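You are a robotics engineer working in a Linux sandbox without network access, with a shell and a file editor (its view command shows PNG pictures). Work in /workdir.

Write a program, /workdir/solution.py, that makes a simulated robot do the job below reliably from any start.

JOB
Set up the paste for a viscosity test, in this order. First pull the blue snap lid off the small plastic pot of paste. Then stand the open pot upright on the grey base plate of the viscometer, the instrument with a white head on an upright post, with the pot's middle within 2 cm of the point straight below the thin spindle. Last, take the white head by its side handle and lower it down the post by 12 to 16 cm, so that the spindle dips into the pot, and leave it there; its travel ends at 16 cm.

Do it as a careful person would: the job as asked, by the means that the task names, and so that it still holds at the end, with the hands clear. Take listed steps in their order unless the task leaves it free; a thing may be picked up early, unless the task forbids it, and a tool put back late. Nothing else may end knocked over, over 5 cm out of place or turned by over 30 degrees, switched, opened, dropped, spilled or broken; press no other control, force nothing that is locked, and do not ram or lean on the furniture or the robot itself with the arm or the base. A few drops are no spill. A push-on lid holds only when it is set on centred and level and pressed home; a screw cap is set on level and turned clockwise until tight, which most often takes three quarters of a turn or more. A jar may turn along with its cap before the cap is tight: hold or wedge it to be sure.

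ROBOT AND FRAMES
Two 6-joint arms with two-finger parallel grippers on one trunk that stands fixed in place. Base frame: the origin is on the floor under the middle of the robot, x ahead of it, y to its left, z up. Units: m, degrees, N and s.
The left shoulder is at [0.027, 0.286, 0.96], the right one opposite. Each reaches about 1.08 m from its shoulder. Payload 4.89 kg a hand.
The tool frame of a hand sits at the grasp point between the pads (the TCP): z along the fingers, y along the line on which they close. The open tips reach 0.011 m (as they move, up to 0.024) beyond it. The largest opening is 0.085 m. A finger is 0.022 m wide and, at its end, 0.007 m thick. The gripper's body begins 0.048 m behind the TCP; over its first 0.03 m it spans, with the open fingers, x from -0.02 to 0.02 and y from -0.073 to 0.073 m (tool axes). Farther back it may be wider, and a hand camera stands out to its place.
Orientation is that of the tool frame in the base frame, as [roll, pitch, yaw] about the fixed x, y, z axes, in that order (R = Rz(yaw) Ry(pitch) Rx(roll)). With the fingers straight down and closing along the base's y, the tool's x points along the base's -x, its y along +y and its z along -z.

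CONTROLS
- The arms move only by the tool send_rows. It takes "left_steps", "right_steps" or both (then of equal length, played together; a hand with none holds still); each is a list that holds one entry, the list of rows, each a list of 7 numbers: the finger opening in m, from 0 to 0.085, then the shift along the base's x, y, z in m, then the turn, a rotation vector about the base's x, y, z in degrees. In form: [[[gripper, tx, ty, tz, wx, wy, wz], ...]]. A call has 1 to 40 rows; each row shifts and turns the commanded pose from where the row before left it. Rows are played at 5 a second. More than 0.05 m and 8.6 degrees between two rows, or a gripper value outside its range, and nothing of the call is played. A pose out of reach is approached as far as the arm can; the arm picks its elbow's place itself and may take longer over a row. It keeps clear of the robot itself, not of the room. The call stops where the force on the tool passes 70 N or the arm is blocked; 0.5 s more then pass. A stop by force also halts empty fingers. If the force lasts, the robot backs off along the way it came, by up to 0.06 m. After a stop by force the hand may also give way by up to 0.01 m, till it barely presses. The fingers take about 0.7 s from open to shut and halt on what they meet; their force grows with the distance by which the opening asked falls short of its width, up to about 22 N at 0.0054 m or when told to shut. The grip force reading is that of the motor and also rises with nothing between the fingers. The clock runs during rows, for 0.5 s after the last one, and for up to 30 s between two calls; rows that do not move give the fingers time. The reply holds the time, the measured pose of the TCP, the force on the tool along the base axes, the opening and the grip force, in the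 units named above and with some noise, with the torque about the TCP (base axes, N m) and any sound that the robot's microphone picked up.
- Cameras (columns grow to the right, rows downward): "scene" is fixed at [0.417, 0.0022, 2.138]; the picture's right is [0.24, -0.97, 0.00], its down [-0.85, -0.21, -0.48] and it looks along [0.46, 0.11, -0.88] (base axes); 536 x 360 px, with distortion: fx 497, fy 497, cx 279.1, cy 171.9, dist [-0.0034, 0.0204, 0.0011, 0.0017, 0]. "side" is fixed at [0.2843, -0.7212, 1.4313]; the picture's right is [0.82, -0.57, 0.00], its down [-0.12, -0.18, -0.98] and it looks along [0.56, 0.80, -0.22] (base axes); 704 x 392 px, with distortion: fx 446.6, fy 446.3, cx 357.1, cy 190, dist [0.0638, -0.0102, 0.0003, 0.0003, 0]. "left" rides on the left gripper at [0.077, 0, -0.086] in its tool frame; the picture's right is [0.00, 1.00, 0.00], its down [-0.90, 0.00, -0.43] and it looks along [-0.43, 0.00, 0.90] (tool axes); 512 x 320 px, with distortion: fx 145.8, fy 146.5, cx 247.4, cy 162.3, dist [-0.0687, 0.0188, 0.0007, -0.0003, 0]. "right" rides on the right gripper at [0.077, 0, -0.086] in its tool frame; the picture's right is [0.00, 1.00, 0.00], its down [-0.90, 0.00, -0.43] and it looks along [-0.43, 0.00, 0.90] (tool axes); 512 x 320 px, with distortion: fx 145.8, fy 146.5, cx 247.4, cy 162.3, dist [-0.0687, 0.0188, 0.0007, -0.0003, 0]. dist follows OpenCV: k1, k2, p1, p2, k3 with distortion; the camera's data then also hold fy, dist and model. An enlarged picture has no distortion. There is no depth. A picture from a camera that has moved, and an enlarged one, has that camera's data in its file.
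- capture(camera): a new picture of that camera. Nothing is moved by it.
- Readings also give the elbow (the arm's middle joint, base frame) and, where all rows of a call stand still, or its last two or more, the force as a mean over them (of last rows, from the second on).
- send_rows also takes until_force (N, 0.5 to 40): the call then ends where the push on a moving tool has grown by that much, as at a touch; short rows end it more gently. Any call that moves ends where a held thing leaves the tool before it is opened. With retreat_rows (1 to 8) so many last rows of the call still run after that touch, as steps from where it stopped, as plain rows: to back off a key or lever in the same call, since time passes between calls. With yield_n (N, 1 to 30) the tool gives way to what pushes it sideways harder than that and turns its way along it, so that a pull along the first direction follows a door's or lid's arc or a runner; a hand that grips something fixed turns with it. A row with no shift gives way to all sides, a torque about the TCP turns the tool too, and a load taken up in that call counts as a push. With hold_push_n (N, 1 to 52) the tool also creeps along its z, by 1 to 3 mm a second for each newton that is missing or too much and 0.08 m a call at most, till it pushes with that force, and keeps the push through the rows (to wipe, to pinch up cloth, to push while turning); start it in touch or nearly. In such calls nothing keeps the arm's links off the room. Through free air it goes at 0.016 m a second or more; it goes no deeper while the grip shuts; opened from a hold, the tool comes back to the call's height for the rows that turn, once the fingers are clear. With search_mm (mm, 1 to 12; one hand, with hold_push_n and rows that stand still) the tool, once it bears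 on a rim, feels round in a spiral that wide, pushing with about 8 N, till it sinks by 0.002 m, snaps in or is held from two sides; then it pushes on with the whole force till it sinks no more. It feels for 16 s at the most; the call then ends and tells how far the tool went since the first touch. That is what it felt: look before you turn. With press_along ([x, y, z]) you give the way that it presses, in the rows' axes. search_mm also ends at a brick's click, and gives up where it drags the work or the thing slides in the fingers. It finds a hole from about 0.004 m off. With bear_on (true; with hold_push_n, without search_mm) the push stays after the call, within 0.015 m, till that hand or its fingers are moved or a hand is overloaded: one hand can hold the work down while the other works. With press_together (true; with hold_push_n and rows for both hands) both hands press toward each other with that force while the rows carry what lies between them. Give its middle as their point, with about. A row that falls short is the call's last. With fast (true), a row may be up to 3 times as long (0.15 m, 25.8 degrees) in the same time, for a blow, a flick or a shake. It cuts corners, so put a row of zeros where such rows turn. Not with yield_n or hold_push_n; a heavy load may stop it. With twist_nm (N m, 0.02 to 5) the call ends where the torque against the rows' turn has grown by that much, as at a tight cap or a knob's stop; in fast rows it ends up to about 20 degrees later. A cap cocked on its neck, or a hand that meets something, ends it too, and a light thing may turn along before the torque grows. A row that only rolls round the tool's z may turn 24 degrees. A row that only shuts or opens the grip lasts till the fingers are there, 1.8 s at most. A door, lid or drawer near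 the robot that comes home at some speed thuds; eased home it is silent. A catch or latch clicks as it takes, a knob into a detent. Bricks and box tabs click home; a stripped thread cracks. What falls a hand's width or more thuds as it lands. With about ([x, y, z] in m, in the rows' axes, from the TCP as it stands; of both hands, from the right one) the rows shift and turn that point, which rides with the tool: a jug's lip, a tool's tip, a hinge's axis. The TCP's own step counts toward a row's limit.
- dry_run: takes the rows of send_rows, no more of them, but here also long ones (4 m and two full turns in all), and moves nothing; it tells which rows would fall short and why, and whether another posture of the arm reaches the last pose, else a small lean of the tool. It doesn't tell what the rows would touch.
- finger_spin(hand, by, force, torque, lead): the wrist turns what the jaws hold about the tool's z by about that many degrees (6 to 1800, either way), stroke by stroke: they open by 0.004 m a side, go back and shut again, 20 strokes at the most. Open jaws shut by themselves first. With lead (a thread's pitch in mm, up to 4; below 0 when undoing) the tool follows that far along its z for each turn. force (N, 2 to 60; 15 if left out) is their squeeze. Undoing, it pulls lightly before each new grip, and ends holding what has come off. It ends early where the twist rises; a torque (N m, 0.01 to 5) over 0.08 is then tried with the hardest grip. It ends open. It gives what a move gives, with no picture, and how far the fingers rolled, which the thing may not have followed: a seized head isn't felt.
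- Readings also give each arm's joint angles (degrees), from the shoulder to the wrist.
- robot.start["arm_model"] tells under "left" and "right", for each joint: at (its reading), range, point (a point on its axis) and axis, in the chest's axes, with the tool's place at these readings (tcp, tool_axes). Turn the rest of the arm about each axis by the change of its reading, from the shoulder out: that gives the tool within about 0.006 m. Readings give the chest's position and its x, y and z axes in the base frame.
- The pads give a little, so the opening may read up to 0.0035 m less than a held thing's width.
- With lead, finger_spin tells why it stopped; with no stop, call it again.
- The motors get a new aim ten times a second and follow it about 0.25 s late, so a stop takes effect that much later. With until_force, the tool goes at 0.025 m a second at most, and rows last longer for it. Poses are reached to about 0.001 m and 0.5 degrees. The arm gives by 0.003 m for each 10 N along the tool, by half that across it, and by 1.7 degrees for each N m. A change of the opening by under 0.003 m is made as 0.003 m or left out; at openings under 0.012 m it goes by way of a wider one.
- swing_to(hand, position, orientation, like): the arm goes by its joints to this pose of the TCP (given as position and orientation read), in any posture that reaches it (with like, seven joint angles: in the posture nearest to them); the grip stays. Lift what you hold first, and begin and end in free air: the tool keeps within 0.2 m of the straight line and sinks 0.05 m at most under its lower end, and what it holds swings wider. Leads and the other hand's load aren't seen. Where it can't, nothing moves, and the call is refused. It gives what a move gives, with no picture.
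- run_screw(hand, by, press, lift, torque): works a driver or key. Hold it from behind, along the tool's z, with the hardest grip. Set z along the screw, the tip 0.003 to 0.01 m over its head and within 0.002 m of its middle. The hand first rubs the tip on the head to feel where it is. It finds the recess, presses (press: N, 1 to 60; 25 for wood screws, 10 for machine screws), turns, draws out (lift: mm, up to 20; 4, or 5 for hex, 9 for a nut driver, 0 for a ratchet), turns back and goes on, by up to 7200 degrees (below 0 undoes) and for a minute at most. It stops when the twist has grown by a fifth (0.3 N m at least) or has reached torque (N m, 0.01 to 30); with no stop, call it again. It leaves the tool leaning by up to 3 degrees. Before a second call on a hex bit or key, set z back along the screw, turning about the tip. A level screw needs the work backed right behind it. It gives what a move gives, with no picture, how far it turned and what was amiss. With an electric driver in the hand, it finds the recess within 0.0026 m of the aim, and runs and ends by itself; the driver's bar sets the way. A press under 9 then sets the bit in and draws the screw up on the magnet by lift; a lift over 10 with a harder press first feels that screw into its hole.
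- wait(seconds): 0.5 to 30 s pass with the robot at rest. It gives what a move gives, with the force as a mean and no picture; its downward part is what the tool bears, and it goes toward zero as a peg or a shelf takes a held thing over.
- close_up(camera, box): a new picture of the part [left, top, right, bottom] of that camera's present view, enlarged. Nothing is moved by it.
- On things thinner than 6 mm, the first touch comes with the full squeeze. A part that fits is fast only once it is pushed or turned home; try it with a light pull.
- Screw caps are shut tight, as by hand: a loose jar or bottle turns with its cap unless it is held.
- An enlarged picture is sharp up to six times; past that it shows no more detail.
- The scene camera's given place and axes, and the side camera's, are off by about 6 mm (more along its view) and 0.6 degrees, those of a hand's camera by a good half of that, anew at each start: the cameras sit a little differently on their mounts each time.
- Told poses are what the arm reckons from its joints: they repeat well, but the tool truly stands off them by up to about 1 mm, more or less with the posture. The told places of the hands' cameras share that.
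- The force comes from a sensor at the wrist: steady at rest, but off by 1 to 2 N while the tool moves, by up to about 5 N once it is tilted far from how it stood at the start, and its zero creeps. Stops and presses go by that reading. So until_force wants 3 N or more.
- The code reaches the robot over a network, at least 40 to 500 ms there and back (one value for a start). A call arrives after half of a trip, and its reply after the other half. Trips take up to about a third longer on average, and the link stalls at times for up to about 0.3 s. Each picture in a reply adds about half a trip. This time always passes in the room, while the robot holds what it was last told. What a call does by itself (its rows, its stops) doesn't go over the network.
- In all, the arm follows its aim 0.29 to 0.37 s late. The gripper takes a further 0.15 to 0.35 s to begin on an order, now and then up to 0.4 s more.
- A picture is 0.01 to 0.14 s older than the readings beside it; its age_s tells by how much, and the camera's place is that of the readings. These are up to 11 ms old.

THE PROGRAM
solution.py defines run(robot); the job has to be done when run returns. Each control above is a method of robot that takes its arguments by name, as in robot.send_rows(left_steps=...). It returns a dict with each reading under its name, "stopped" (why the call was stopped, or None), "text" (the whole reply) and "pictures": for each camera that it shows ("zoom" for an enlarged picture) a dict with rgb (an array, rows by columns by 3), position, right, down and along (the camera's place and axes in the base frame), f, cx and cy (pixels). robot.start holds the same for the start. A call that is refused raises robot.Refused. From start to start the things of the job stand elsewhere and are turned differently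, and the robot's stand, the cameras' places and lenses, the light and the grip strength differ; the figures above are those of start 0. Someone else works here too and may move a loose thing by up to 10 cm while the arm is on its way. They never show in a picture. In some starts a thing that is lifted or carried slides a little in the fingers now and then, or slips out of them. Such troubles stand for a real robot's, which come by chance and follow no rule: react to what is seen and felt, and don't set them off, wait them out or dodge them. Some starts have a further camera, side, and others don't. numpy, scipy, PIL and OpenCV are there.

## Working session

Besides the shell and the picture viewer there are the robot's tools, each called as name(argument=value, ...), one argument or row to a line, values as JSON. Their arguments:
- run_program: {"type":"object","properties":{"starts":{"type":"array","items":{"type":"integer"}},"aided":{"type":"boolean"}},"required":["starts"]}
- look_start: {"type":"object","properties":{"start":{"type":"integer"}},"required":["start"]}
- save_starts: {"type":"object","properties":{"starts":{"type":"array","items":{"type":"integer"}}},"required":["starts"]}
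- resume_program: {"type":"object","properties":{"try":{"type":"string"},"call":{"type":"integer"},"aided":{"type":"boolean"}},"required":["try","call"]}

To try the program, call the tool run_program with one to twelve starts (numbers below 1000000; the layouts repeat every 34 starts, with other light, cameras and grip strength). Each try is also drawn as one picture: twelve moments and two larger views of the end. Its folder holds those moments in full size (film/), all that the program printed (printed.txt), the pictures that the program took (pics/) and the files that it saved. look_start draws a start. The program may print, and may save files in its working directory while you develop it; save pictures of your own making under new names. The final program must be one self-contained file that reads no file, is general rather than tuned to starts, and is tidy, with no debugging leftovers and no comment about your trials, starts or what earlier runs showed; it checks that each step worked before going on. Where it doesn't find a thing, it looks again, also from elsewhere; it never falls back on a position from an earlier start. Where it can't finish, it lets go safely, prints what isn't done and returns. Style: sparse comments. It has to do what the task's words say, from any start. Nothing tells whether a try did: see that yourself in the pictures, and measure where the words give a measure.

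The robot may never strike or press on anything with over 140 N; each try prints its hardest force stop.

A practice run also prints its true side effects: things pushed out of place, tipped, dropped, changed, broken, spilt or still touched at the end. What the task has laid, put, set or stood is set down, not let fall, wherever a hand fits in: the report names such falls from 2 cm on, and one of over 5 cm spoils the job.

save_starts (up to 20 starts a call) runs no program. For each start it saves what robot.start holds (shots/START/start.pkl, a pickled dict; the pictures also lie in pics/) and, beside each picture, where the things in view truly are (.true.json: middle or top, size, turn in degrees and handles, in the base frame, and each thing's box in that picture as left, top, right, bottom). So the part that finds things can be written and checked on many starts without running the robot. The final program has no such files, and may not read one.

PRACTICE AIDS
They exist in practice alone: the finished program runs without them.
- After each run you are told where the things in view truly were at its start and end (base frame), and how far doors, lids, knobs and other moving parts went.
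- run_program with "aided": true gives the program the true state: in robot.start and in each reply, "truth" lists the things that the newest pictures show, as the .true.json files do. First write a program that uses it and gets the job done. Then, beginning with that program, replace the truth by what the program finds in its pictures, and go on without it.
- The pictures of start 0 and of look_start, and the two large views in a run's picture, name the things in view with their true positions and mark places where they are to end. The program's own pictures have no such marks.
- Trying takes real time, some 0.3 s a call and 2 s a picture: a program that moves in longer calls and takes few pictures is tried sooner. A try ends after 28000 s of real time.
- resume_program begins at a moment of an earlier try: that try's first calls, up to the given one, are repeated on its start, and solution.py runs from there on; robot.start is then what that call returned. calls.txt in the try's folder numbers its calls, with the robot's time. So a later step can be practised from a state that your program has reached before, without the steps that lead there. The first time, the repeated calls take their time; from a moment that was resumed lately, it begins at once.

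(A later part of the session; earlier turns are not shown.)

run_program(
  starts=[1033,2088,3143,4198,5253,6308,7363,8418,9473,10528,11583,12638],
)

```text
start 1033: the program ran to its end; ended at 129 s after 74 calls; force stops 0; side effects: none; picture: runs/015_start1033/film.png
truly, at the start (base frame, m): mixing cup middle [0.972, 0.291, 0.873], turned -72.0 degrees; viscometer base top [0.95, 0.0, 0.846], turned -90.0 degrees; viscometer head middle [0.969, -0.001, 1.282], slid to 0.0 (shut 0.0, open 0.16)
truly, at the end (base frame, m): mixing cup middle [0.95, 0.0, 0.889], turned -111.0 degrees; viscometer base top [0.95, 0.0, 0.846], turned -90.0 degrees; viscometer head middle [0.969, -0.001, 1.135], slid to 0.1475 (shut 0.0, open 0.16); viscometer start button middle [0.868, -0.022, 1.123], slid to -0.0 (shut 0.0, open 0.003); viscometer power button middle [0.868, 0.022, 1.123], slid to -0.0 (shut 0.0, open 0.003); viscometer spindle middle [0.95, 0.0, 0.91], turned to 0.0 degrees (shut 0.0, open 360.0); viscometer speed dial middle [1.08, -0.06, 0.857], turned to 0.0 degrees (shut 0.0, open 160.0); lid middle [0.823, 0.253, 0.835], turned -91.0 degrees; viscometer cord middle [1.148, -0.237, 0.838]
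truly, parts that move: viscometer head slides from 0 (shut) to 160 (open) mm: 0 at the start, 0 to 147.5 on the way, 147.5 at the end; viscometer power button slides from 0 (shut) to 3 (open) mm: -0 at the start, -0 to -0 on the way, -0 at the end; viscometer start button slides from 0 (shut) to 3 (open) mm: -0 at the start, -0 to -0 on the way, -0 at the end; viscometer spindle turns from 0 (shut) to 360 (open) degrees: 0 at the start, 0 to 0 on the way, 0 at the end; third electrical bench drawer slides from 0 (shut) to 360 (open) mm: 0 at the start, 0 to 0 on the way, 0 at the end; viscometer speed dial turns from 0 (shut) to 160 (open) degrees: 0 at the start, 0 to 0 on the way, 0 at the end
Done: the pot stands under the spindle and the head is 14.7 cm down.

start 2088: the program ran to its end; ended at 133 s after 74 calls; force stops 0; side effects: none; picture: runs/015_start2088/film.png
truly, at the start (base frame, m): mixing cup middle [0.854, 0.262, 0.873], turned 134.0 degrees; viscometer base top [0.95, -0.1, 0.846], turned -90.0 degrees; viscometer head middle [0.969, -0.101, 1.282], slid to 0.0 (shut 0.0, open 0.16)
truly, at the end (base frame, m): mixing cup middle [0.952, -0.103, 0.889], turned 68.0 degrees; viscometer base top [0.95, -0.1, 0.846], turned -90.0 degrees; viscometer head middle [0.969, -0.101, 1.135], slid to 0.147 (shut 0.0, open 0.16); viscometer start button middle [0.868, -0.122, 1.124], slid to -0.0 (shut 0.0, open 0.003); viscometer power button middle [0.868, -0.078, 1.124], slid to -0.0 (shut 0.0, open 0.003); viscometer spindle middle [0.95, -0.1, 0.91], turned to 0.0 degrees (shut 0.0, open 360.0); viscometer speed dial middle [1.08, -0.16, 0.857], turned to 0.0 degrees (shut 0.0, open 160.0); lid middle [0.83, 0.152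, 0.835], turned 94.0 degrees; viscometer cord middle [1.148, -0.337, 0.838]
truly, parts that move: viscometer head slides from 0 (shut) to 160 (open) mm: 0 at the start, 0 to 147 on the way, 147 at the end; viscometer start button slides from 0 (shut) to 3 (open) mm: -0 at the start, -0 to -0 on the way, -0 at the end; viscometer power button slides from 0 (shut) to 3 (open) mm: -0 at the start, -0 to -0 on the way, -0 at the end; viscometer spindle turns from 0 (shut) to 360 (open) degrees: 0 at the start, 0 to 0 on the way, 0 at the end; third electrical bench drawer slides from 0 (shut) to 360 (open) mm: 0 at the start, 0 to 0 on the way, 0 at the end; withstand tester voltage dial turns from 0 (shut) to 230 (open) degrees: 0 at the start, 0 to 0 on the way, 0 at the end; viscometer speed dial turns from 0 (shut) to 160 (open) degrees: 0 at the start, 0 to 0 on the way, 0 at the end
Done: the pot stands under the spindle and the head is 14.9 cm down.

start 3143: the program ran to its end; ended at 132 s after 72 calls; force stops 0; side effects: none; picture: runs/015_start3143/film.png
truly, at the start (base frame, m): mixing cup middle [0.75, -0.002, 0.873], turned -171.0 degrees; viscometer base top [0.95, -0.05, 0.846], turned -90.0 degrees; viscometer head middle [0.969, -0.051, 1.282], slid to 0.0 (shut 0.0, open 0.16)
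truly, at the end (base frame, m): mixing cup middle [0.949, -0.051, 0.889], turned 169.0 degrees; viscometer base top [0.95, -0.05, 0.846], turned -90.0 degrees; viscometer head middle [0.969, -0.051, 1.135], slid to 0.1469 (shut 0.0, open 0.16); viscometer start button middle [0.868, -0.072, 1.124], slid to -0.0 (shut 0.0, open 0.003); viscometer power button middle [0.868, -0.028, 1.124], slid to -0.0 (shut 0.0, open 0.003); viscometer spindle middle [0.95, -0.05, 0.91], turned to 0.0 degrees (shut 0.0, open 360.0); viscometer speed dial middle [1.08, -0.11, 0.857], turned to 0.0 degrees (shut 0.0, open 160.0); lid middle [0.826, 0.203, 0.835], turned -167.0 degrees; viscometer cord middle [1.148, -0.287, 0.838]
truly, parts that move: viscometer head slides from 0 (shut) to 160 (open) mm: 0 at the start, 0 to 146.9 on the way, 146.9 at the end; viscometer start button slides from 0 (shut) to 3 (open) mm: -0 at the start, -0 to -0 on the way, -0 at the end; viscometer power button slides from 0 (shut) to 3 (open) mm: -0 at the start, -0 to -0 on the way, -0 at the end; viscometer spindle turns from 0 (shut) to 360 (open) degrees: 0 at the start, 0 to 0 on the way, 0 at the end; third electrical bench drawer slides from 0 (shut) to 360 (open) mm: 0 at the start, 0 to 0 on the way, 0 at the end; viscometer speed dial turns from 0 (shut) to 160 (open) degrees: 0 at the start, 0 to 0 on the way, 0 at the end; fourth electrical bench drawer slides from 0 (shut) to 360 (open) mm: 0 at the start, 0 to 0 on the way, 0 at the end
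Done: the pot stands under the spindle and the head is 14.8 cm down.

start 4198: the program ran to its end; ended at 150 s after 74 calls; force stops 0; side effects: none; picture: runs/015_start4198/film.png
truly, at the start (base frame, m): mixing cup middle [0.685, 0.347, 0.873], turned -109.0 degrees; viscometer base top [0.95, 0.0, 0.846], turned -90.0 degrees; viscometer head middle [0.969, -0.001, 1.282], slid to 0.0 (shut 0.0, open 0.16)
truly, at the end (base frame, m): mixing cup middle [0.946, 0.0, 0.889], turned -167.0 degrees; viscometer base top [0.95, 0.0, 0.846], turned -90.0 degrees; viscometer head middle [0.969, -0.001, 1.135], slid to 0.1476 (shut 0.0, open 0.16); viscometer start button middle [0.868, -0.022, 1.123], slid to -0.0 (shut 0.0, open 0.003); viscometer power button middle [0.868, 0.022, 1.123], slid to -0.0 (shut 0.0, open 0.003); viscometer spindle middle [0.95, 0.0, 0.91], turned to 0.0 degrees (shut 0.0, open 360.0); viscometer speed dial middle [1.08, -0.06, 0.857], turned to 0.0 degrees (shut 0.0, open 160.0); lid middle [0.824, 0.254, 0.835], turned -146.0 degrees; viscometer cord middle [1.148, -0.237, 0.838]
truly, parts that move: viscometer head slides from 0 (shut) to 160 (open) mm: 0 at the start, 0 to 147.6 on the way, 147.6 at the end; viscometer power button slides from 0 (shut) to 3 (open) mm: -0 at the start, -0 to -0 on the way, -0 at the end; viscometer start button slides from 0 (shut) to 3 (open) mm: -0 at the start, -0 to -0 on the way, -0 at the end; viscometer spindle turns from 0 (shut) to 360 (open) degrees: 0 at the start, 0 to 0 on the way, 0 at the end; third electrical bench drawer slides from 0 (shut) to 360 (open) mm: 0 at the start, 0 to 0 on the way, 0 at the end; withstand tester voltage dial turns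 from 0 (shut) to 230 (open) degrees: 0 at the start, 0 to 0 on the way, 0 at the end; viscometer speed dial turns from 0 (shut) to 160 (open) degrees: 0 at the start, 0 to 0 on the way, 0 at the end; fourth electrical bench drawer slides from 0 (shut) to 360 (open) mm: 0 at the start, 0 to 0 on the way, 0 at the end
Done: the pot stands under the spindle and the head is 14.8 cm down.

start 5253: the program ran to its end; ended at 148 s after 72 calls; force stops 0; side effects: none; picture: runs/015_start5253/film.png
truly, at the start (base frame, m): mixing cup middle [0.787, 0.151, 0.873], turned -159.0 degrees; viscometer base top [0.95, -0.05, 0.846], turned -90.0 degrees; viscometer head middle [0.969, -0.051, 1.282], slid to 0.0 (shut 0.0, open 0.16)
truly, at the end (base frame, m): mixing cup middle [0.949, -0.048, 0.889], turned 173.0 degrees; viscometer base top [0.95, -0.05, 0.846], turned -90.0 degrees; viscometer head middle [0.969, -0.051, 1.134], slid to 0.1485 (shut 0.0, open 0.16); viscometer start button middle [0.868, -0.072, 1.122], slid to -0.0 (shut 0.0, open 0.003); viscometer power button middle [0.868, -0.028, 1.122], slid to -0.0 (shut 0.0, open 0.003); viscometer spindle middle [0.95, -0.05, 0.909], turned to 0.0 degrees (shut 0.0, open 360.0); viscometer speed dial middle [1.08, -0.11, 0.857], turned to 0.0 degrees (shut 0.0, open 160.0); lid middle [0.818, 0.203, 0.835], turned -165.0 degrees; viscometer cord middle [1.148, -0.287, 0.838]
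truly, parts that move: viscometer head slides from 0 (shut) to 160 (open) mm: 0 at the start, 0 to 148.5 on the way, 148.5 at the end; viscometer start button slides from 0 (shut) to 3 (open) mm: -0 at the start, -0 to -0 on the way, -0 at the end; viscometer power button slides from 0 (shut) to 3 (open) mm: -0 at the start, -0 to -0 on the way, -0 at the end; viscometer spindle turns from 0 (shut) to 360 (open) degrees: 0 at the start, 0 to 0 on the way, 0 at the end; third electrical bench drawer slides from 0 (shut) to 360 (open) mm: 0 at the start, 0 to 0 on the way, 0 at the end; viscometer speed dial turns from 0 (shut) to 160 (open) degrees: 0 at the start, 0 to 0 on the way, 0 at the end
Done: the pot stands under the spindle and the head is 14.8 cm down.

start 6308: the program ran to its end; ended at 167 s after 74 calls; force stops 0; side effects: none; picture: runs/015_start6308/film.png
truly, at the start (base frame, m): mixing cup middle [0.766, 0.301, 0.873], turned 11.0 degrees; viscometer base top [0.95, -0.05, 0.846], turned -90.0 degrees; viscometer head middle [0.969, -0.051, 1.282], slid to 0.0 (shut 0.0, open 0.16)
truly, at the end (base frame, m): mixing cup middle [0.948, -0.049, 0.889], turned -56.0 degrees; viscometer base top [0.95, -0.05, 0.846], turned -90.0 degrees; viscometer head middle [0.969, -0.051, 1.134], slid to 0.1478 (shut 0.0, open 0.16); viscometer start button middle [0.868, -0.072, 1.123], slid to -0.0 (shut 0.0, open 0.003); viscometer power button middle [0.868, -0.028, 1.123], slid to -0.0 (shut 0.0, open 0.003); viscometer spindle middle [0.95, -0.05, 0.91], turned to 0.0 degrees (shut 0.0, open 360.0); viscometer speed dial middle [1.08, -0.11, 0.857], turned to 0.0 degrees (shut 0.0, open 160.0); lid middle [0.822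, 0.206, 0.835], turned -31.0 degrees; viscometer cord middle [1.148, -0.287, 0.838]
truly, parts that move: viscometer head slides from 0 (shut) to 160 (open) mm: 0 at the start, 0 to 147.8 on the way, 147.8 at the end; viscometer start button slides from 0 (shut) to 3 (open) mm: -0 at the start, -0 to -0 on the way, -0 at the end; viscometer power button slides from 0 (shut) to 3 (open) mm: -0 at the start, -0 to -0 on the way, -0 at the end; viscometer spindle turns from 0 (shut) to 360 (open) degrees: 0 at the start, 0 to 0 on the way, 0 at the end; third electrical bench drawer slides from 0 (shut) to 360 (open) mm: 0 at the start, 0 to 0 on the way, 0 at the end; withstand tester voltage dial turns from 0 (shut) to 230 (open) degrees: 0 at the start, 0 to 0 on the way, 0 at the end; viscometer speed dial turns from 0 (shut) to 160 (open) degrees: 0 at the start, 0 to 0 on the way, 0 at the end; fourth electrical bench drawer slides from 0 (shut) to 360 (open) mm: 0 at the start, 0 to 0 on the way, 0 at the end
Done: the pot stands under the spindle and the head is 14.8 cm down.

start 7363: the program ran to its end; ended at 151 s after 74 calls; force stops 0; side effects: none; picture: runs/015_start7363/film.png
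truly, at the start (base frame, m): mixing cup middle [0.803, 0.136, 0.873], turned -47.0 degrees; viscometer base top [0.95, 0.0, 0.846], turned -90.0 degrees; viscometer head middle [0.969, -0.001, 1.282], slid to 0.0 (shut 0.0, open 0.16)
truly, at the end (base frame, m): mixing cup middle [0.95, -0.001, 0.889], turned -68.0 degrees; viscometer base top [0.95, 0.0, 0.846], turned -90.0 degrees; viscometer head middle [0.969, -0.001, 1.135], slid to 0.1476 (shut 0.0, open 0.16); viscometer start button middle [0.868, -0.022, 1.123], slid to -0.0 (shut 0.0, open 0.003); viscometer power button middle [0.868, 0.022, 1.123], slid to -0.0 (shut 0.0, open 0.003); viscometer spindle middle [0.95, 0.0, 0.91], turned to 0.0 degrees (shut 0.0, open 360.0); viscometer speed dial middle [1.08, -0.06, 0.857], turned to 0.0 degrees (shut 0.0, open 160.0); lid middle [0.825, 0.25, 0.835], turned -48.0 degrees; viscometer cord middle [1.148, -0.237, 0.838]
truly, parts that move: viscometer head slides from 0 (shut) to 160 (open) mm: 0 at the start, 0 to 147.6 on the way, 147.6 at the end; viscometer power button slides from 0 (shut) to 3 (open) mm: -0 at the start, -0 to -0 on the way, -0 at the end; viscometer start button slides from 0 (shut) to 3 (open) mm: -0 at the start, -0 to -0 on the way, -0 at the end; viscometer spindle turns from 0 (shut) to 360 (open) degrees: 0 at the start, 0 to 0 on the way, 0 at the end; third electrical bench drawer slides from 0 (shut) to 360 (open) mm: 0 at the start, 0 to 0 on the way, 0 at the end; viscometer speed dial turns from 0 (shut) to 160 (open) degrees: 0 at the start, 0 to 0 on the way, 0 at the end; fourth electrical bench drawer slides from 0 (shut) to 360 (open) mm: 0 at the start, 0 to 0 on the way, 0 at the end
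Done: the pot stands under the spindle and the head is 14.9 cm down.

start 8418: the program ran to its end; ended at 164 s after 78 calls; force stops 0; side effects: none; picture: runs/015_start8418/film.png
truly, at the start (base frame, m): mixing cup middle [0.889, 0.558, 0.873], turned -20.0 degrees; viscometer base top [0.95, -0.05, 0.846], turned -90.0 degrees; viscometer head middle [0.969, -0.051, 1.282], slid to 0.0 (shut 0.0, open 0.16)
truly, at the end (base frame, m): mixing cup middle [0.949, -0.05, 0.889], turned -146.0 degrees; viscometer base top [0.95, -0.05, 0.846], turned -90.0 degrees; viscometer head middle [0.969, -0.051, 1.135], slid to 0.147 (shut 0.0, open 0.16); viscometer start button middle [0.868, -0.072, 1.124], slid to -0.0 (shut 0.0, open 0.003); viscometer power button middle [0.868, -0.028, 1.124], slid to -0.0 (shut 0.0, open 0.003); viscometer spindle middle [0.95, -0.05, 0.91], turned to 0.0 degrees (shut 0.0, open 360.0); viscometer speed dial middle [1.08, -0.11, 0.857], turned to 0.0 degrees (shut 0.0, open 160.0); lid middle [0.823, 0.204, 0.835], turned -125.0 degrees; viscometer cord middle [1.148, -0.287, 0.838]
truly, parts that move: viscometer head slides from 0 (shut) to 160 (open) mm: 0 at the start, 0 to 147 on the way, 147 at the end; viscometer start button slides from 0 (shut) to 3 (open) mm: -0 at the start, -0 to -0 on the way, -0 at the end; viscometer power button slides from 0 (shut) to 3 (open) mm: -0 at the start, -0 to -0 on the way, -0 at the end; viscometer spindle turns from 0 (shut) to 360 (open) degrees: 0 at the start, 0 to 0 on the way, 0 at the end; withstand tester voltage dial turns from 0 (shut) to 230 (open) degrees: 0 at the start, 0 to 0 on the way, 0 at the end; withstand tester stop button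 slides from 0 (shut) to 3 (open) mm: -0 at the start, -0 to -0 on the way, -0 at the end; third electrical bench drawer slides from 0 (shut) to 360 (open) mm: 0 at the start, 0 to 0 on the way, 0 at the end; viscometer speed dial turns from 0 (shut) to 160 (open) degrees: 0 at the start, 0 to 0 on the way, 0 at the end
Done: the pot stands under the spindle and the head is 14.7 cm down.

start 9473: the program ran to its end; ended at 142 s after 76 calls; force stops 0; side effects: none; picture: runs/015_start9473/film.png
truly, at the start (base frame, m): mixing cup middle [0.635, 0.36, 0.873], turned 55.0 degrees; viscometer base top [0.95, -0.1, 0.846], turned -90.0 degrees; viscometer head middle [0.969, -0.101, 1.282], slid to 0.0 (shut 0.0, open 0.16)
truly, at the end (base frame, m): mixing cup middle [0.945, -0.104, 0.889], turned -64.0 degrees; viscometer base top [0.95, -0.1, 0.846], turned -90.0 degrees; viscometer head middle [0.969, -0.101, 1.135], slid to 0.1474 (shut 0.0, open 0.16); viscometer start button middle [0.868, -0.122, 1.123], slid to -0.0 (shut 0.0, open 0.003); viscometer power button middle [0.868, -0.078, 1.123], slid to -0.0 (shut 0.0, open 0.003); viscometer spindle middle [0.95, -0.1, 0.91], turned to 0.0 degrees (shut 0.0, open 360.0); viscometer speed dial middle [1.08, -0.16, 0.857], turned to 0.0 degrees (shut 0.0, open 160.0); lid middle [0.825, 0.154, 0.835], turned -39.0 degrees; viscometer cord middle [1.148, -0.337, 0.838]
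truly, parts that move: viscometer head slides from 0 (shut) to 160 (open) mm: 0 at the start, 0 to 147.4 on the way, 147.4 at the end; viscometer start button slides from 0 (shut) to 3 (open) mm: -0 at the start, -0 to -0 on the way, -0 at the end; viscometer power button slides from 0 (shut) to 3 (open) mm: -0 at the start, -0 to -0 on the way, -0 at the end; viscometer spindle turns from 0 (shut) to 360 (open) degrees: 0 at the start, 0 to 0 on the way, 0 at the end; withstand tester voltage dial turns from 0 (shut) to 230 (open) degrees: 0 at the start, 0 to 0 on the way, 0 at the end; third electrical bench drawer slides from 0 (shut) to 360 (open) mm: 0 at the start, 0 to 0 on the way, 0 at the end; viscometer speed dial turns from 0 (shut) to 160 (open) degrees: 0 at the start, 0 to 0 on the way, 0 at the end; fourth electrical bench drawer slides from 0 (shut) to 360 (open) mm: 0 at the start, 0 to 0 on the way, 0 at the end
Done: the pot stands under the spindle and the head is 14.8 cm down.

start 10528: the program ran to its end; ended at 148 s after 72 calls; force stops 0; side effects: none; picture: runs/015_start10528/film.png
truly, at the start (base frame, m): mixing cup middle [0.727, 0.029, 0.873], turned -145.0 degrees; viscometer base top [0.95, -0.05, 0.846], turned -90.0 degrees; viscometer head middle [0.969, -0.051, 1.282], slid to 0.0 (shut 0.0, open 0.16)
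truly, at the end (base frame, m): mixing cup middle [0.95, -0.052, 0.889], turned -164.0 degrees; viscometer base top [0.95, -0.05, 0.846], turned -90.0 degrees; viscometer head middle [0.969, -0.051, 1.135], slid to 0.1472 (shut 0.0, open 0.16); viscometer start button middle [0.868, -0.072, 1.124], slid to -0.0 (shut 0.0, open 0.003); viscometer power button middle [0.868, -0.028, 1.124], slid to -0.0 (shut 0.0, open 0.003); viscometer spindle middle [0.95, -0.05, 0.91], turned to 0.0 degrees (shut 0.0, open 360.0); viscometer speed dial middle [1.08, -0.11, 0.857], turned to 0.0 degrees (shut 0.0, open 160.0); lid middle [0.825, 0.203, 0.835], turned -142.0 degrees; viscometer cord middle [1.148, -0.287, 0.838]
truly, parts that move: viscometer head slides from 0 (shut) to 160 (open) mm: 0 at the start, 0 to 147.2 on the way, 147.2 at the end; viscometer start button slides from 0 (shut) to 3 (open) mm: -0 at the start, -0 to -0 on the way, -0 at the end; viscometer power button slides from 0 (shut) to 3 (open) mm: -0 at the start, -0 to -0 on the way, -0 at the end; viscometer spindle turns from 0 (shut) to 360 (open) degrees: 0 at the start, 0 to 0 on the way, 0 at the end; third electrical bench drawer slides from 0 (shut) to 360 (open) mm: 0 at the start, 0 to 0 on the way, 0 at the end; viscometer speed dial turns from 0 (shut) to 160 (open) degrees: 0 at the start, 0 to 0 on the way, 0 at the end; fourth electrical bench drawer slides from 0 (shut) to 360 (open) mm: 0 at the start, 0 to 0 on the way, 0 at the end
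Done: the pot stands under the spindle and the head is 14.8 cm down.

start 11583: the program ran to its end; ended at 164 s after 74 calls; force stops 0; side effects: none; picture: runs/015_start11583/film.png
truly, at the start (base frame, m): mixing cup middle [0.875, 0.293, 0.873], turned -66.0 degrees; viscometer base top [0.95, -0.05, 0.846], turned -90.0 degrees; viscometer head middle [0.969, -0.051, 1.282], slid to 0.0 (shut 0.0, open 0.16)
truly, at the end (base frame, m): mixing cup middle [0.952, -0.047, 0.889], turned -121.0 degrees; viscometer base top [0.95, -0.05, 0.846], turned -90.0 degrees; viscometer head middle [0.969, -0.051, 1.133], slid to 0.1494 (shut 0.0, open 0.16); viscometer start button middle [0.868, -0.072, 1.121], slid to -0.0 (shut 0.0, open 0.003); viscometer power button middle [0.868, -0.028, 1.121], slid to -0.0 (shut 0.0, open 0.003); viscometer spindle middle [0.95, -0.05, 0.908], turned to 0.0 degrees (shut 0.0, open 360.0); viscometer speed dial middle [1.08, -0.11, 0.857], turned to 0.0 degrees (shut 0.0, open 160.0); lid middle [0.826, 0.206, 0.835], turned -99.0 degrees; viscometer cord middle [1.148, -0.287, 0.838]
truly, parts that move: viscometer head slides from 0 (shut) to 160 (open) mm: 0 at the start, 0 to 149.4 on the way, 149.4 at the end; viscometer start button slides from 0 (shut) to 3 (open) mm: -0 at the start, -0 to -0 on the way, -0 at the end; viscometer power button slides from 0 (shut) to 3 (open) mm: -0 at the start, -0 to -0 on the way, -0 at the end; viscometer spindle turns from 0 (shut) to 360 (open) degrees: 0 at the start, 0 to 0 on the way, 0 at the end; third electrical bench drawer slides from 0 (shut) to 360 (open) mm: 0 at the start, 0 to 0 on the way, 0 at the end; withstand tester voltage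 dial turns from 0 (shut) to 230 (open) degrees: 0 at the start, 0 to 0 on the way, 0 at the end; viscometer speed dial turns from 0 (shut) to 160 (open) degrees: 0 at the start, 0 to 0 on the way, 0 at the end; fourth electrical bench drawer slides from 0 (shut) to 360 (open) mm: 0 at the start, 0 to 0 on the way, 0 at the end
Done: the pot stands under the spindle and the head is 15.0 cm down.

start 12638: the program ran to its end; ended at 151 s after 75 calls; force stops 0; side effects: none; picture: runs/015_start12638/film.png
truly, at the start (base frame, m): mixing cup middle [0.71, -0.129, 0.873], turned 106.0 degrees; viscometer base top [0.95, 0.0, 0.846], turned -90.0 degrees; viscometer head middle [0.969, -0.001, 1.282], slid to 0.0 (shut 0.0, open 0.16)
truly, at the end (base frame, m): mixing cup middle [0.949, -0.003, 0.889], turned 102.0 degrees; viscometer base top [0.95, 0.0, 0.846], turned -90.0 degrees; viscometer head middle [0.969, -0.001, 1.135], slid to 0.1474 (shut 0.0, open 0.16); viscometer start button middle [0.868, -0.022, 1.123], slid to -0.0 (shut 0.0, open 0.003); viscometer power button middle [0.868, 0.022, 1.123], slid to -0.0 (shut 0.0, open 0.003); viscometer spindle middle [0.95, 0.0, 0.91], turned to 0.0 degrees (shut 0.0, open 360.0); viscometer speed dial middle [1.08, -0.06, 0.857], turned to 0.0 degrees (shut 0.0, open 160.0); lid middle [0.827, 0.254, 0.835], turned 122.0 degrees; viscometer cord middle [1.148, -0.237, 0.838]
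truly, parts that move: viscometer head slides from 0 (shut) to 160 (open) mm: 0 at the start, 0 to 147.4 on the way, 147.4 at the end; viscometer power button slides from 0 (shut) to 3 (open) mm: -0 at the start, -0 to -0 on the way, -0 at the end; viscometer start button slides from 0 (shut) to 3 (open) mm: -0 at the start, -0 to -0 on the way, -0 at the end; viscometer spindle turns from 0 (shut) to 360 (open) degrees: 0 at the start, 0 to 0 on the way, 0 at the end; fourth electrical bench drawer slides from 0 (shut) to 360 (open) mm: 0 at the start, 0 to 0 on the way, 0 at the end; viscometer speed dial turns from 0 (shut) to 160 (open) degrees: 0 at the start, 0 to 0 on the way, 0 at the end; third electrical bench drawer slides from 0 (shut) to 360 (open) mm: 0 at the start, 0 to 0 on the way, 0 at the end
Done: the pot stands under the spindle and the head is 14.8 cm down.
```

```bash
cd /workdir && cat dev/ev.py | head -60; ls runs | tr '\n' ' ' | cut -c1-1500; ls runs/014_start110/pics | tr '\n' ' '; echo; cat runs/015_start12638/calls.txt | awk '{printf "%s:%s ", $1, $4}'
```

```text
"""Lists the anomalies in logged runs: slides, tilts, shoves, stops."""
import sys, re, glob, numpy as np
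for d in sorted(sum((glob.glob('runs/'+a+'*') for a in sys.argv[1:]),[])):
    out=[]; prev=None; ref=None; lref=None
    for l in open(d+'/log.txt'):
        m=re.match(r'(\d+) ',l)
        if not m: continue
        n=m.group(1); c=re.search(r'cup=\[(.*?)\]/(\S+)',l); lid=re.search(r'lid=\[(.*?)\]/(\S+)',l)
        h=re.search(r' ([lr]) \[(.*?)\] F \[(.*?)\] g (\S+)',l)
        arr=lambda s: np.array([float(x) for x in s.split(',')])
        if 'REFUSED' in l: out.append(f'{n}:REFUSED')
        if 'STOP' in l and 'set_down' not in l: out.append(f'{n}:STOP '+l.split()[2])
        if c:
            p=arr(c.group(1))
            if c.group(2)!='None' and float(c.group(2))>3: out.append(f'{n}:tilt{c.group(2)}')
            if h and 'grip' in l: ref=p-arr(h.group(2)) if h.group(1)=='r' or 'first' not in locals() or True else ref
            if h and 'grip' in l: refs=globals().setdefault('refs',{}); refs[h.group(1)]=p-arr(h.group(2))
            if h and 'carry' in l and 'release' not in l:
                dz=(p-arr(h.group(2))-refs[h.group(1)])[2]
                if abs(dz)>0.004: out.append(f'{n}:slide{h.group(1)}{1000*dz:.0f}')
            if prev is not None and 'carry' not in l and np.linalg.norm(p-prev)>0.005: out.append(f'{n}:moved{np.round(p-prev,3)}')
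            prev=p
        if lid and lid.group(2)!='None' and float(lid.group(2))>4: out.append(f'{n}:lidtilt{lid.group(2)}')
    print(d[5:],n,' '.join(out))
003_start0 004_start0 005_start1 005_start10 005_start2 005_start20 005_start21 005_start25 005_start26 005_start28 005_start29 005_start3 005_start6 005_start9 006_start25 006_start6 007_start25 007_start6 008_start40 008_start41 008_start42 008_start43 008_start44 008_start45 008_start46 008_start47 009_start42 009_start48 009_start49 009_start50 009_start51 009_start52 010_start54 010_start55 010_start58 010_start59 010_start60 010_start61 010_start62 010_start66 010_start69 010_start71 011_start1 011_start4 011_start9 012_start0 012_start15 012_start3 012_start9 013_start20 013_start25 013_start28 013_start9 014_start101 014_start102 014_start103 014_start104 014_start105 014_start106 014_start107 014_start108 014_start109 014_start110 014_start111 014_start112 015_start1033 015_start10528 015_start11583 015_start12638 015_start2088 015_start3143 015_start4198 015_start5253 015_start6308 015_start7363 015_start8418 015_start9473 
000_left.json 000_left.png 000_right.json 000_right.png 000_scene.json 000_scene.png 000_side.json 000_side.png 004_scene.json 004_scene.png 005_side.json 005_side.png 006_left.json 006_left.png 007_right.json 007_right.png 011_zoom.json 011_zoom.png 012_zoom.json 012_zoom.png 016_scene.json 016_scene.png 017_side.json 017_side.png 019_zoom.json 019_zoom.png 022_zoom.json 022_zoom.png 027_left.json 027_left.png 030_left.json 030_left.png 032_left.json 032_left.png 037_zoom.json 037_zoom.png 043_zoom.json 043_zoom.png 045_zoom.json 045_zoom.png 050_zoom.json 050_zoom.png 066_right.json 066_right.png 069_right.json 069_right.png 074_zoom.json 074_zoom.png 076_zoom.json 076_zoom.png 078_zoom.json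 078_zoom.png 083_right.json 083_right.png 085_right.json 085_right.png 088_right.json 088_right.png 090_right.json 090_right.png 095_zoom.json 095_zoom.png 096_zoom.json 096_zoom.png 097_zoom.json 097_zoom.png 107_zoom.json 107_zoom.png 112_zoom.json 112_zoom.png 113_zoom.json 113_zoom.png 
1:send_rows 2:send_rows 3:capture 4:capture 5:capture 6:capture 7:send_rows 8:send_rows 9:close_up 10:close_up 11:send_rows 12:send_rows 13:capture 14:send_rows 15:close_up 16:send_rows 17:close_up 18:send_rows 19:send_rows 20:send_rows 21:capture 22:send_rows 23:capture 24:send_rows 25:send_rows 26:send_rows 27:close_up 28:send_rows 29:send_rows 30:swing_to 31:send_rows 32:close_up 33:send_rows 34:close_up 35:send_rows 36:send_rows 37:send_rows 38:close_up 39:send_rows 40:send_rows 41:send_rows 42:send_rows 43:send_rows 44:send_rows 45:send_rows 46:send_rows 47:send_rows 48:send_rows 49:send_rows 50:capture 51:send_rows 52:capture 53:send_rows 54:capture 55:send_rows 56:capture 57:send_rows 58:send_rows 59:send_rows 60:close_up 61:close_up 62:close_up 63:send_rows 64:send_rows 65:swing_to 66:send_rows 67:send_rows 68:send_rows 69:send_rows 70:close_up 71:send_rows 72:send_rows 73:send_rows 74:close_up 75:close_up 
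```

```bash
cd /workdir && python - <<'E'
import glob,re,numpy as np
rows=[]
for d in sorted(glob.glob('runs/0[01][089]_start*')):
    try: L=open(d+'/log.txt').read().split('\n')
    except: continue
    spot=None;out=[]
    for i,l in enumerate(L):
        if 'find_buttons ->' in l and 'None' not in l:
            v=[float(x) for x in re.findall(r'-?\d+\.\d*(?:e-?\d+)?',l)]
            mid,left=np.array(v[:3]),np.array(v[3:6]); ax=np.array([np.cross(left,[0,0,1]),left,[0,0,1]])
            spot=mid-np.array([-0.082,0,0.4245])@ax
        if 'stand_pot>find_open_pot>see_open_pot' in l or ('find_open_pot>see_open_pot>look' in l):
            v=[float(x) for x in re.findall(r'-?\d+\.\d*(?:e-?\d+)?',L[i+3])]
            if v: out.append(round(1000*np.linalg.norm(np.array(v[:2])-spot[:2]),1))
    print(d, None if spot is None else spot.round(4), out)
E
```

```text
runs/008_start40 [ 0.9496 -0.0504  0.8465] [np.float64(0.6)]
runs/008_start41 [ 0.9499 -0.0498  0.8484] [np.float64(1.3)]
runs/008_start42 [ 9.518e-01 -3.000e-04  8.457e-01] [np.float64(49.8), np.float64(100251.0), np.float64(1.4)]
runs/008_start43 [ 0.9517 -0.0484  0.846 ] [np.float64(0.9)]
runs/008_start44 [ 0.9492 -0.0504  0.8456] [np.float64(0.9)]
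runs/008_start45 [ 0.9503 -0.0517  0.8448] [np.float64(3.2)]
runs/008_start46 [ 0.9473 -0.0529  0.8458] [np.float64(2.6)]
runs/008_start47 [9.484e-01 3.000e-04 8.470e-01] [np.float64(2.7)]
runs/009_start42 [ 9.512e-01 -3.000e-04  8.457e-01] [np.float64(1.1)]
runs/009_start48 [ 0.9495 -0.0972  0.8473] [np.float64(1.3)]
runs/009_start49 [ 0.95   -0.0504  0.8454] [np.float64(1.2)]
runs/009_start50 [ 9.510e-01 -9.000e-04  8.462e-01] [np.float64(0.9)]
runs/009_start51 [ 0.952  -0.0485  0.8453] [np.float64(1.1)]
runs/009_start52 [ 0.9491 -0.0501  0.8472] [np.float64(1.1)]
runs/010_start54 [ 0.949  -0.0502  0.8441] [np.float64(0.2)]
runs/010_start55 [ 0.9474 -0.0999  0.8452] [np.float64(3.2)]
runs/010_start58 [0.9493 0.0012 0.8467] [np.float64(2.4)]
runs/010_start59 [ 0.9503 -0.1014  0.846 ] [np.float64(1.8)]
runs/010_start60 [ 0.9496 -0.0506  0.8459] [np.float64(0.7)]
runs/010_start61 [9.493e-01 7.000e-04 8.473e-01] [np.float64(0.4)]
runs/010_start62 [ 0.9475 -0.0988  0.8459] [np.float64(1.3)]
runs/010_start66 [ 0.947  -0.1014  0.8448] [np.float64(1.9)]
runs/010_start69 [ 0.9502 -0.0014  0.8458] [np.float64(96352.1), np.float64(103551.8), np.float64(4.1)]
runs/010_start71 [ 0.9491 -0.1491  0.8446] [np.float64(2.3)]
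```

```bash
cd /workdir && python - <<'E'
from PIL import Image
d='runs/014_start110/pics/'
fs=['066_right','069_right','083_right','090_right']
im=Image.new('RGB',(1024,640))
for i,f in enumerate(fs):
    im.paste(Image.open(d+f+'.png').convert('RGB').rotate(180),((i%2)*512,(i//2)*320))
im.save('dev/m110.png')
E
```

```text
(no output)
```

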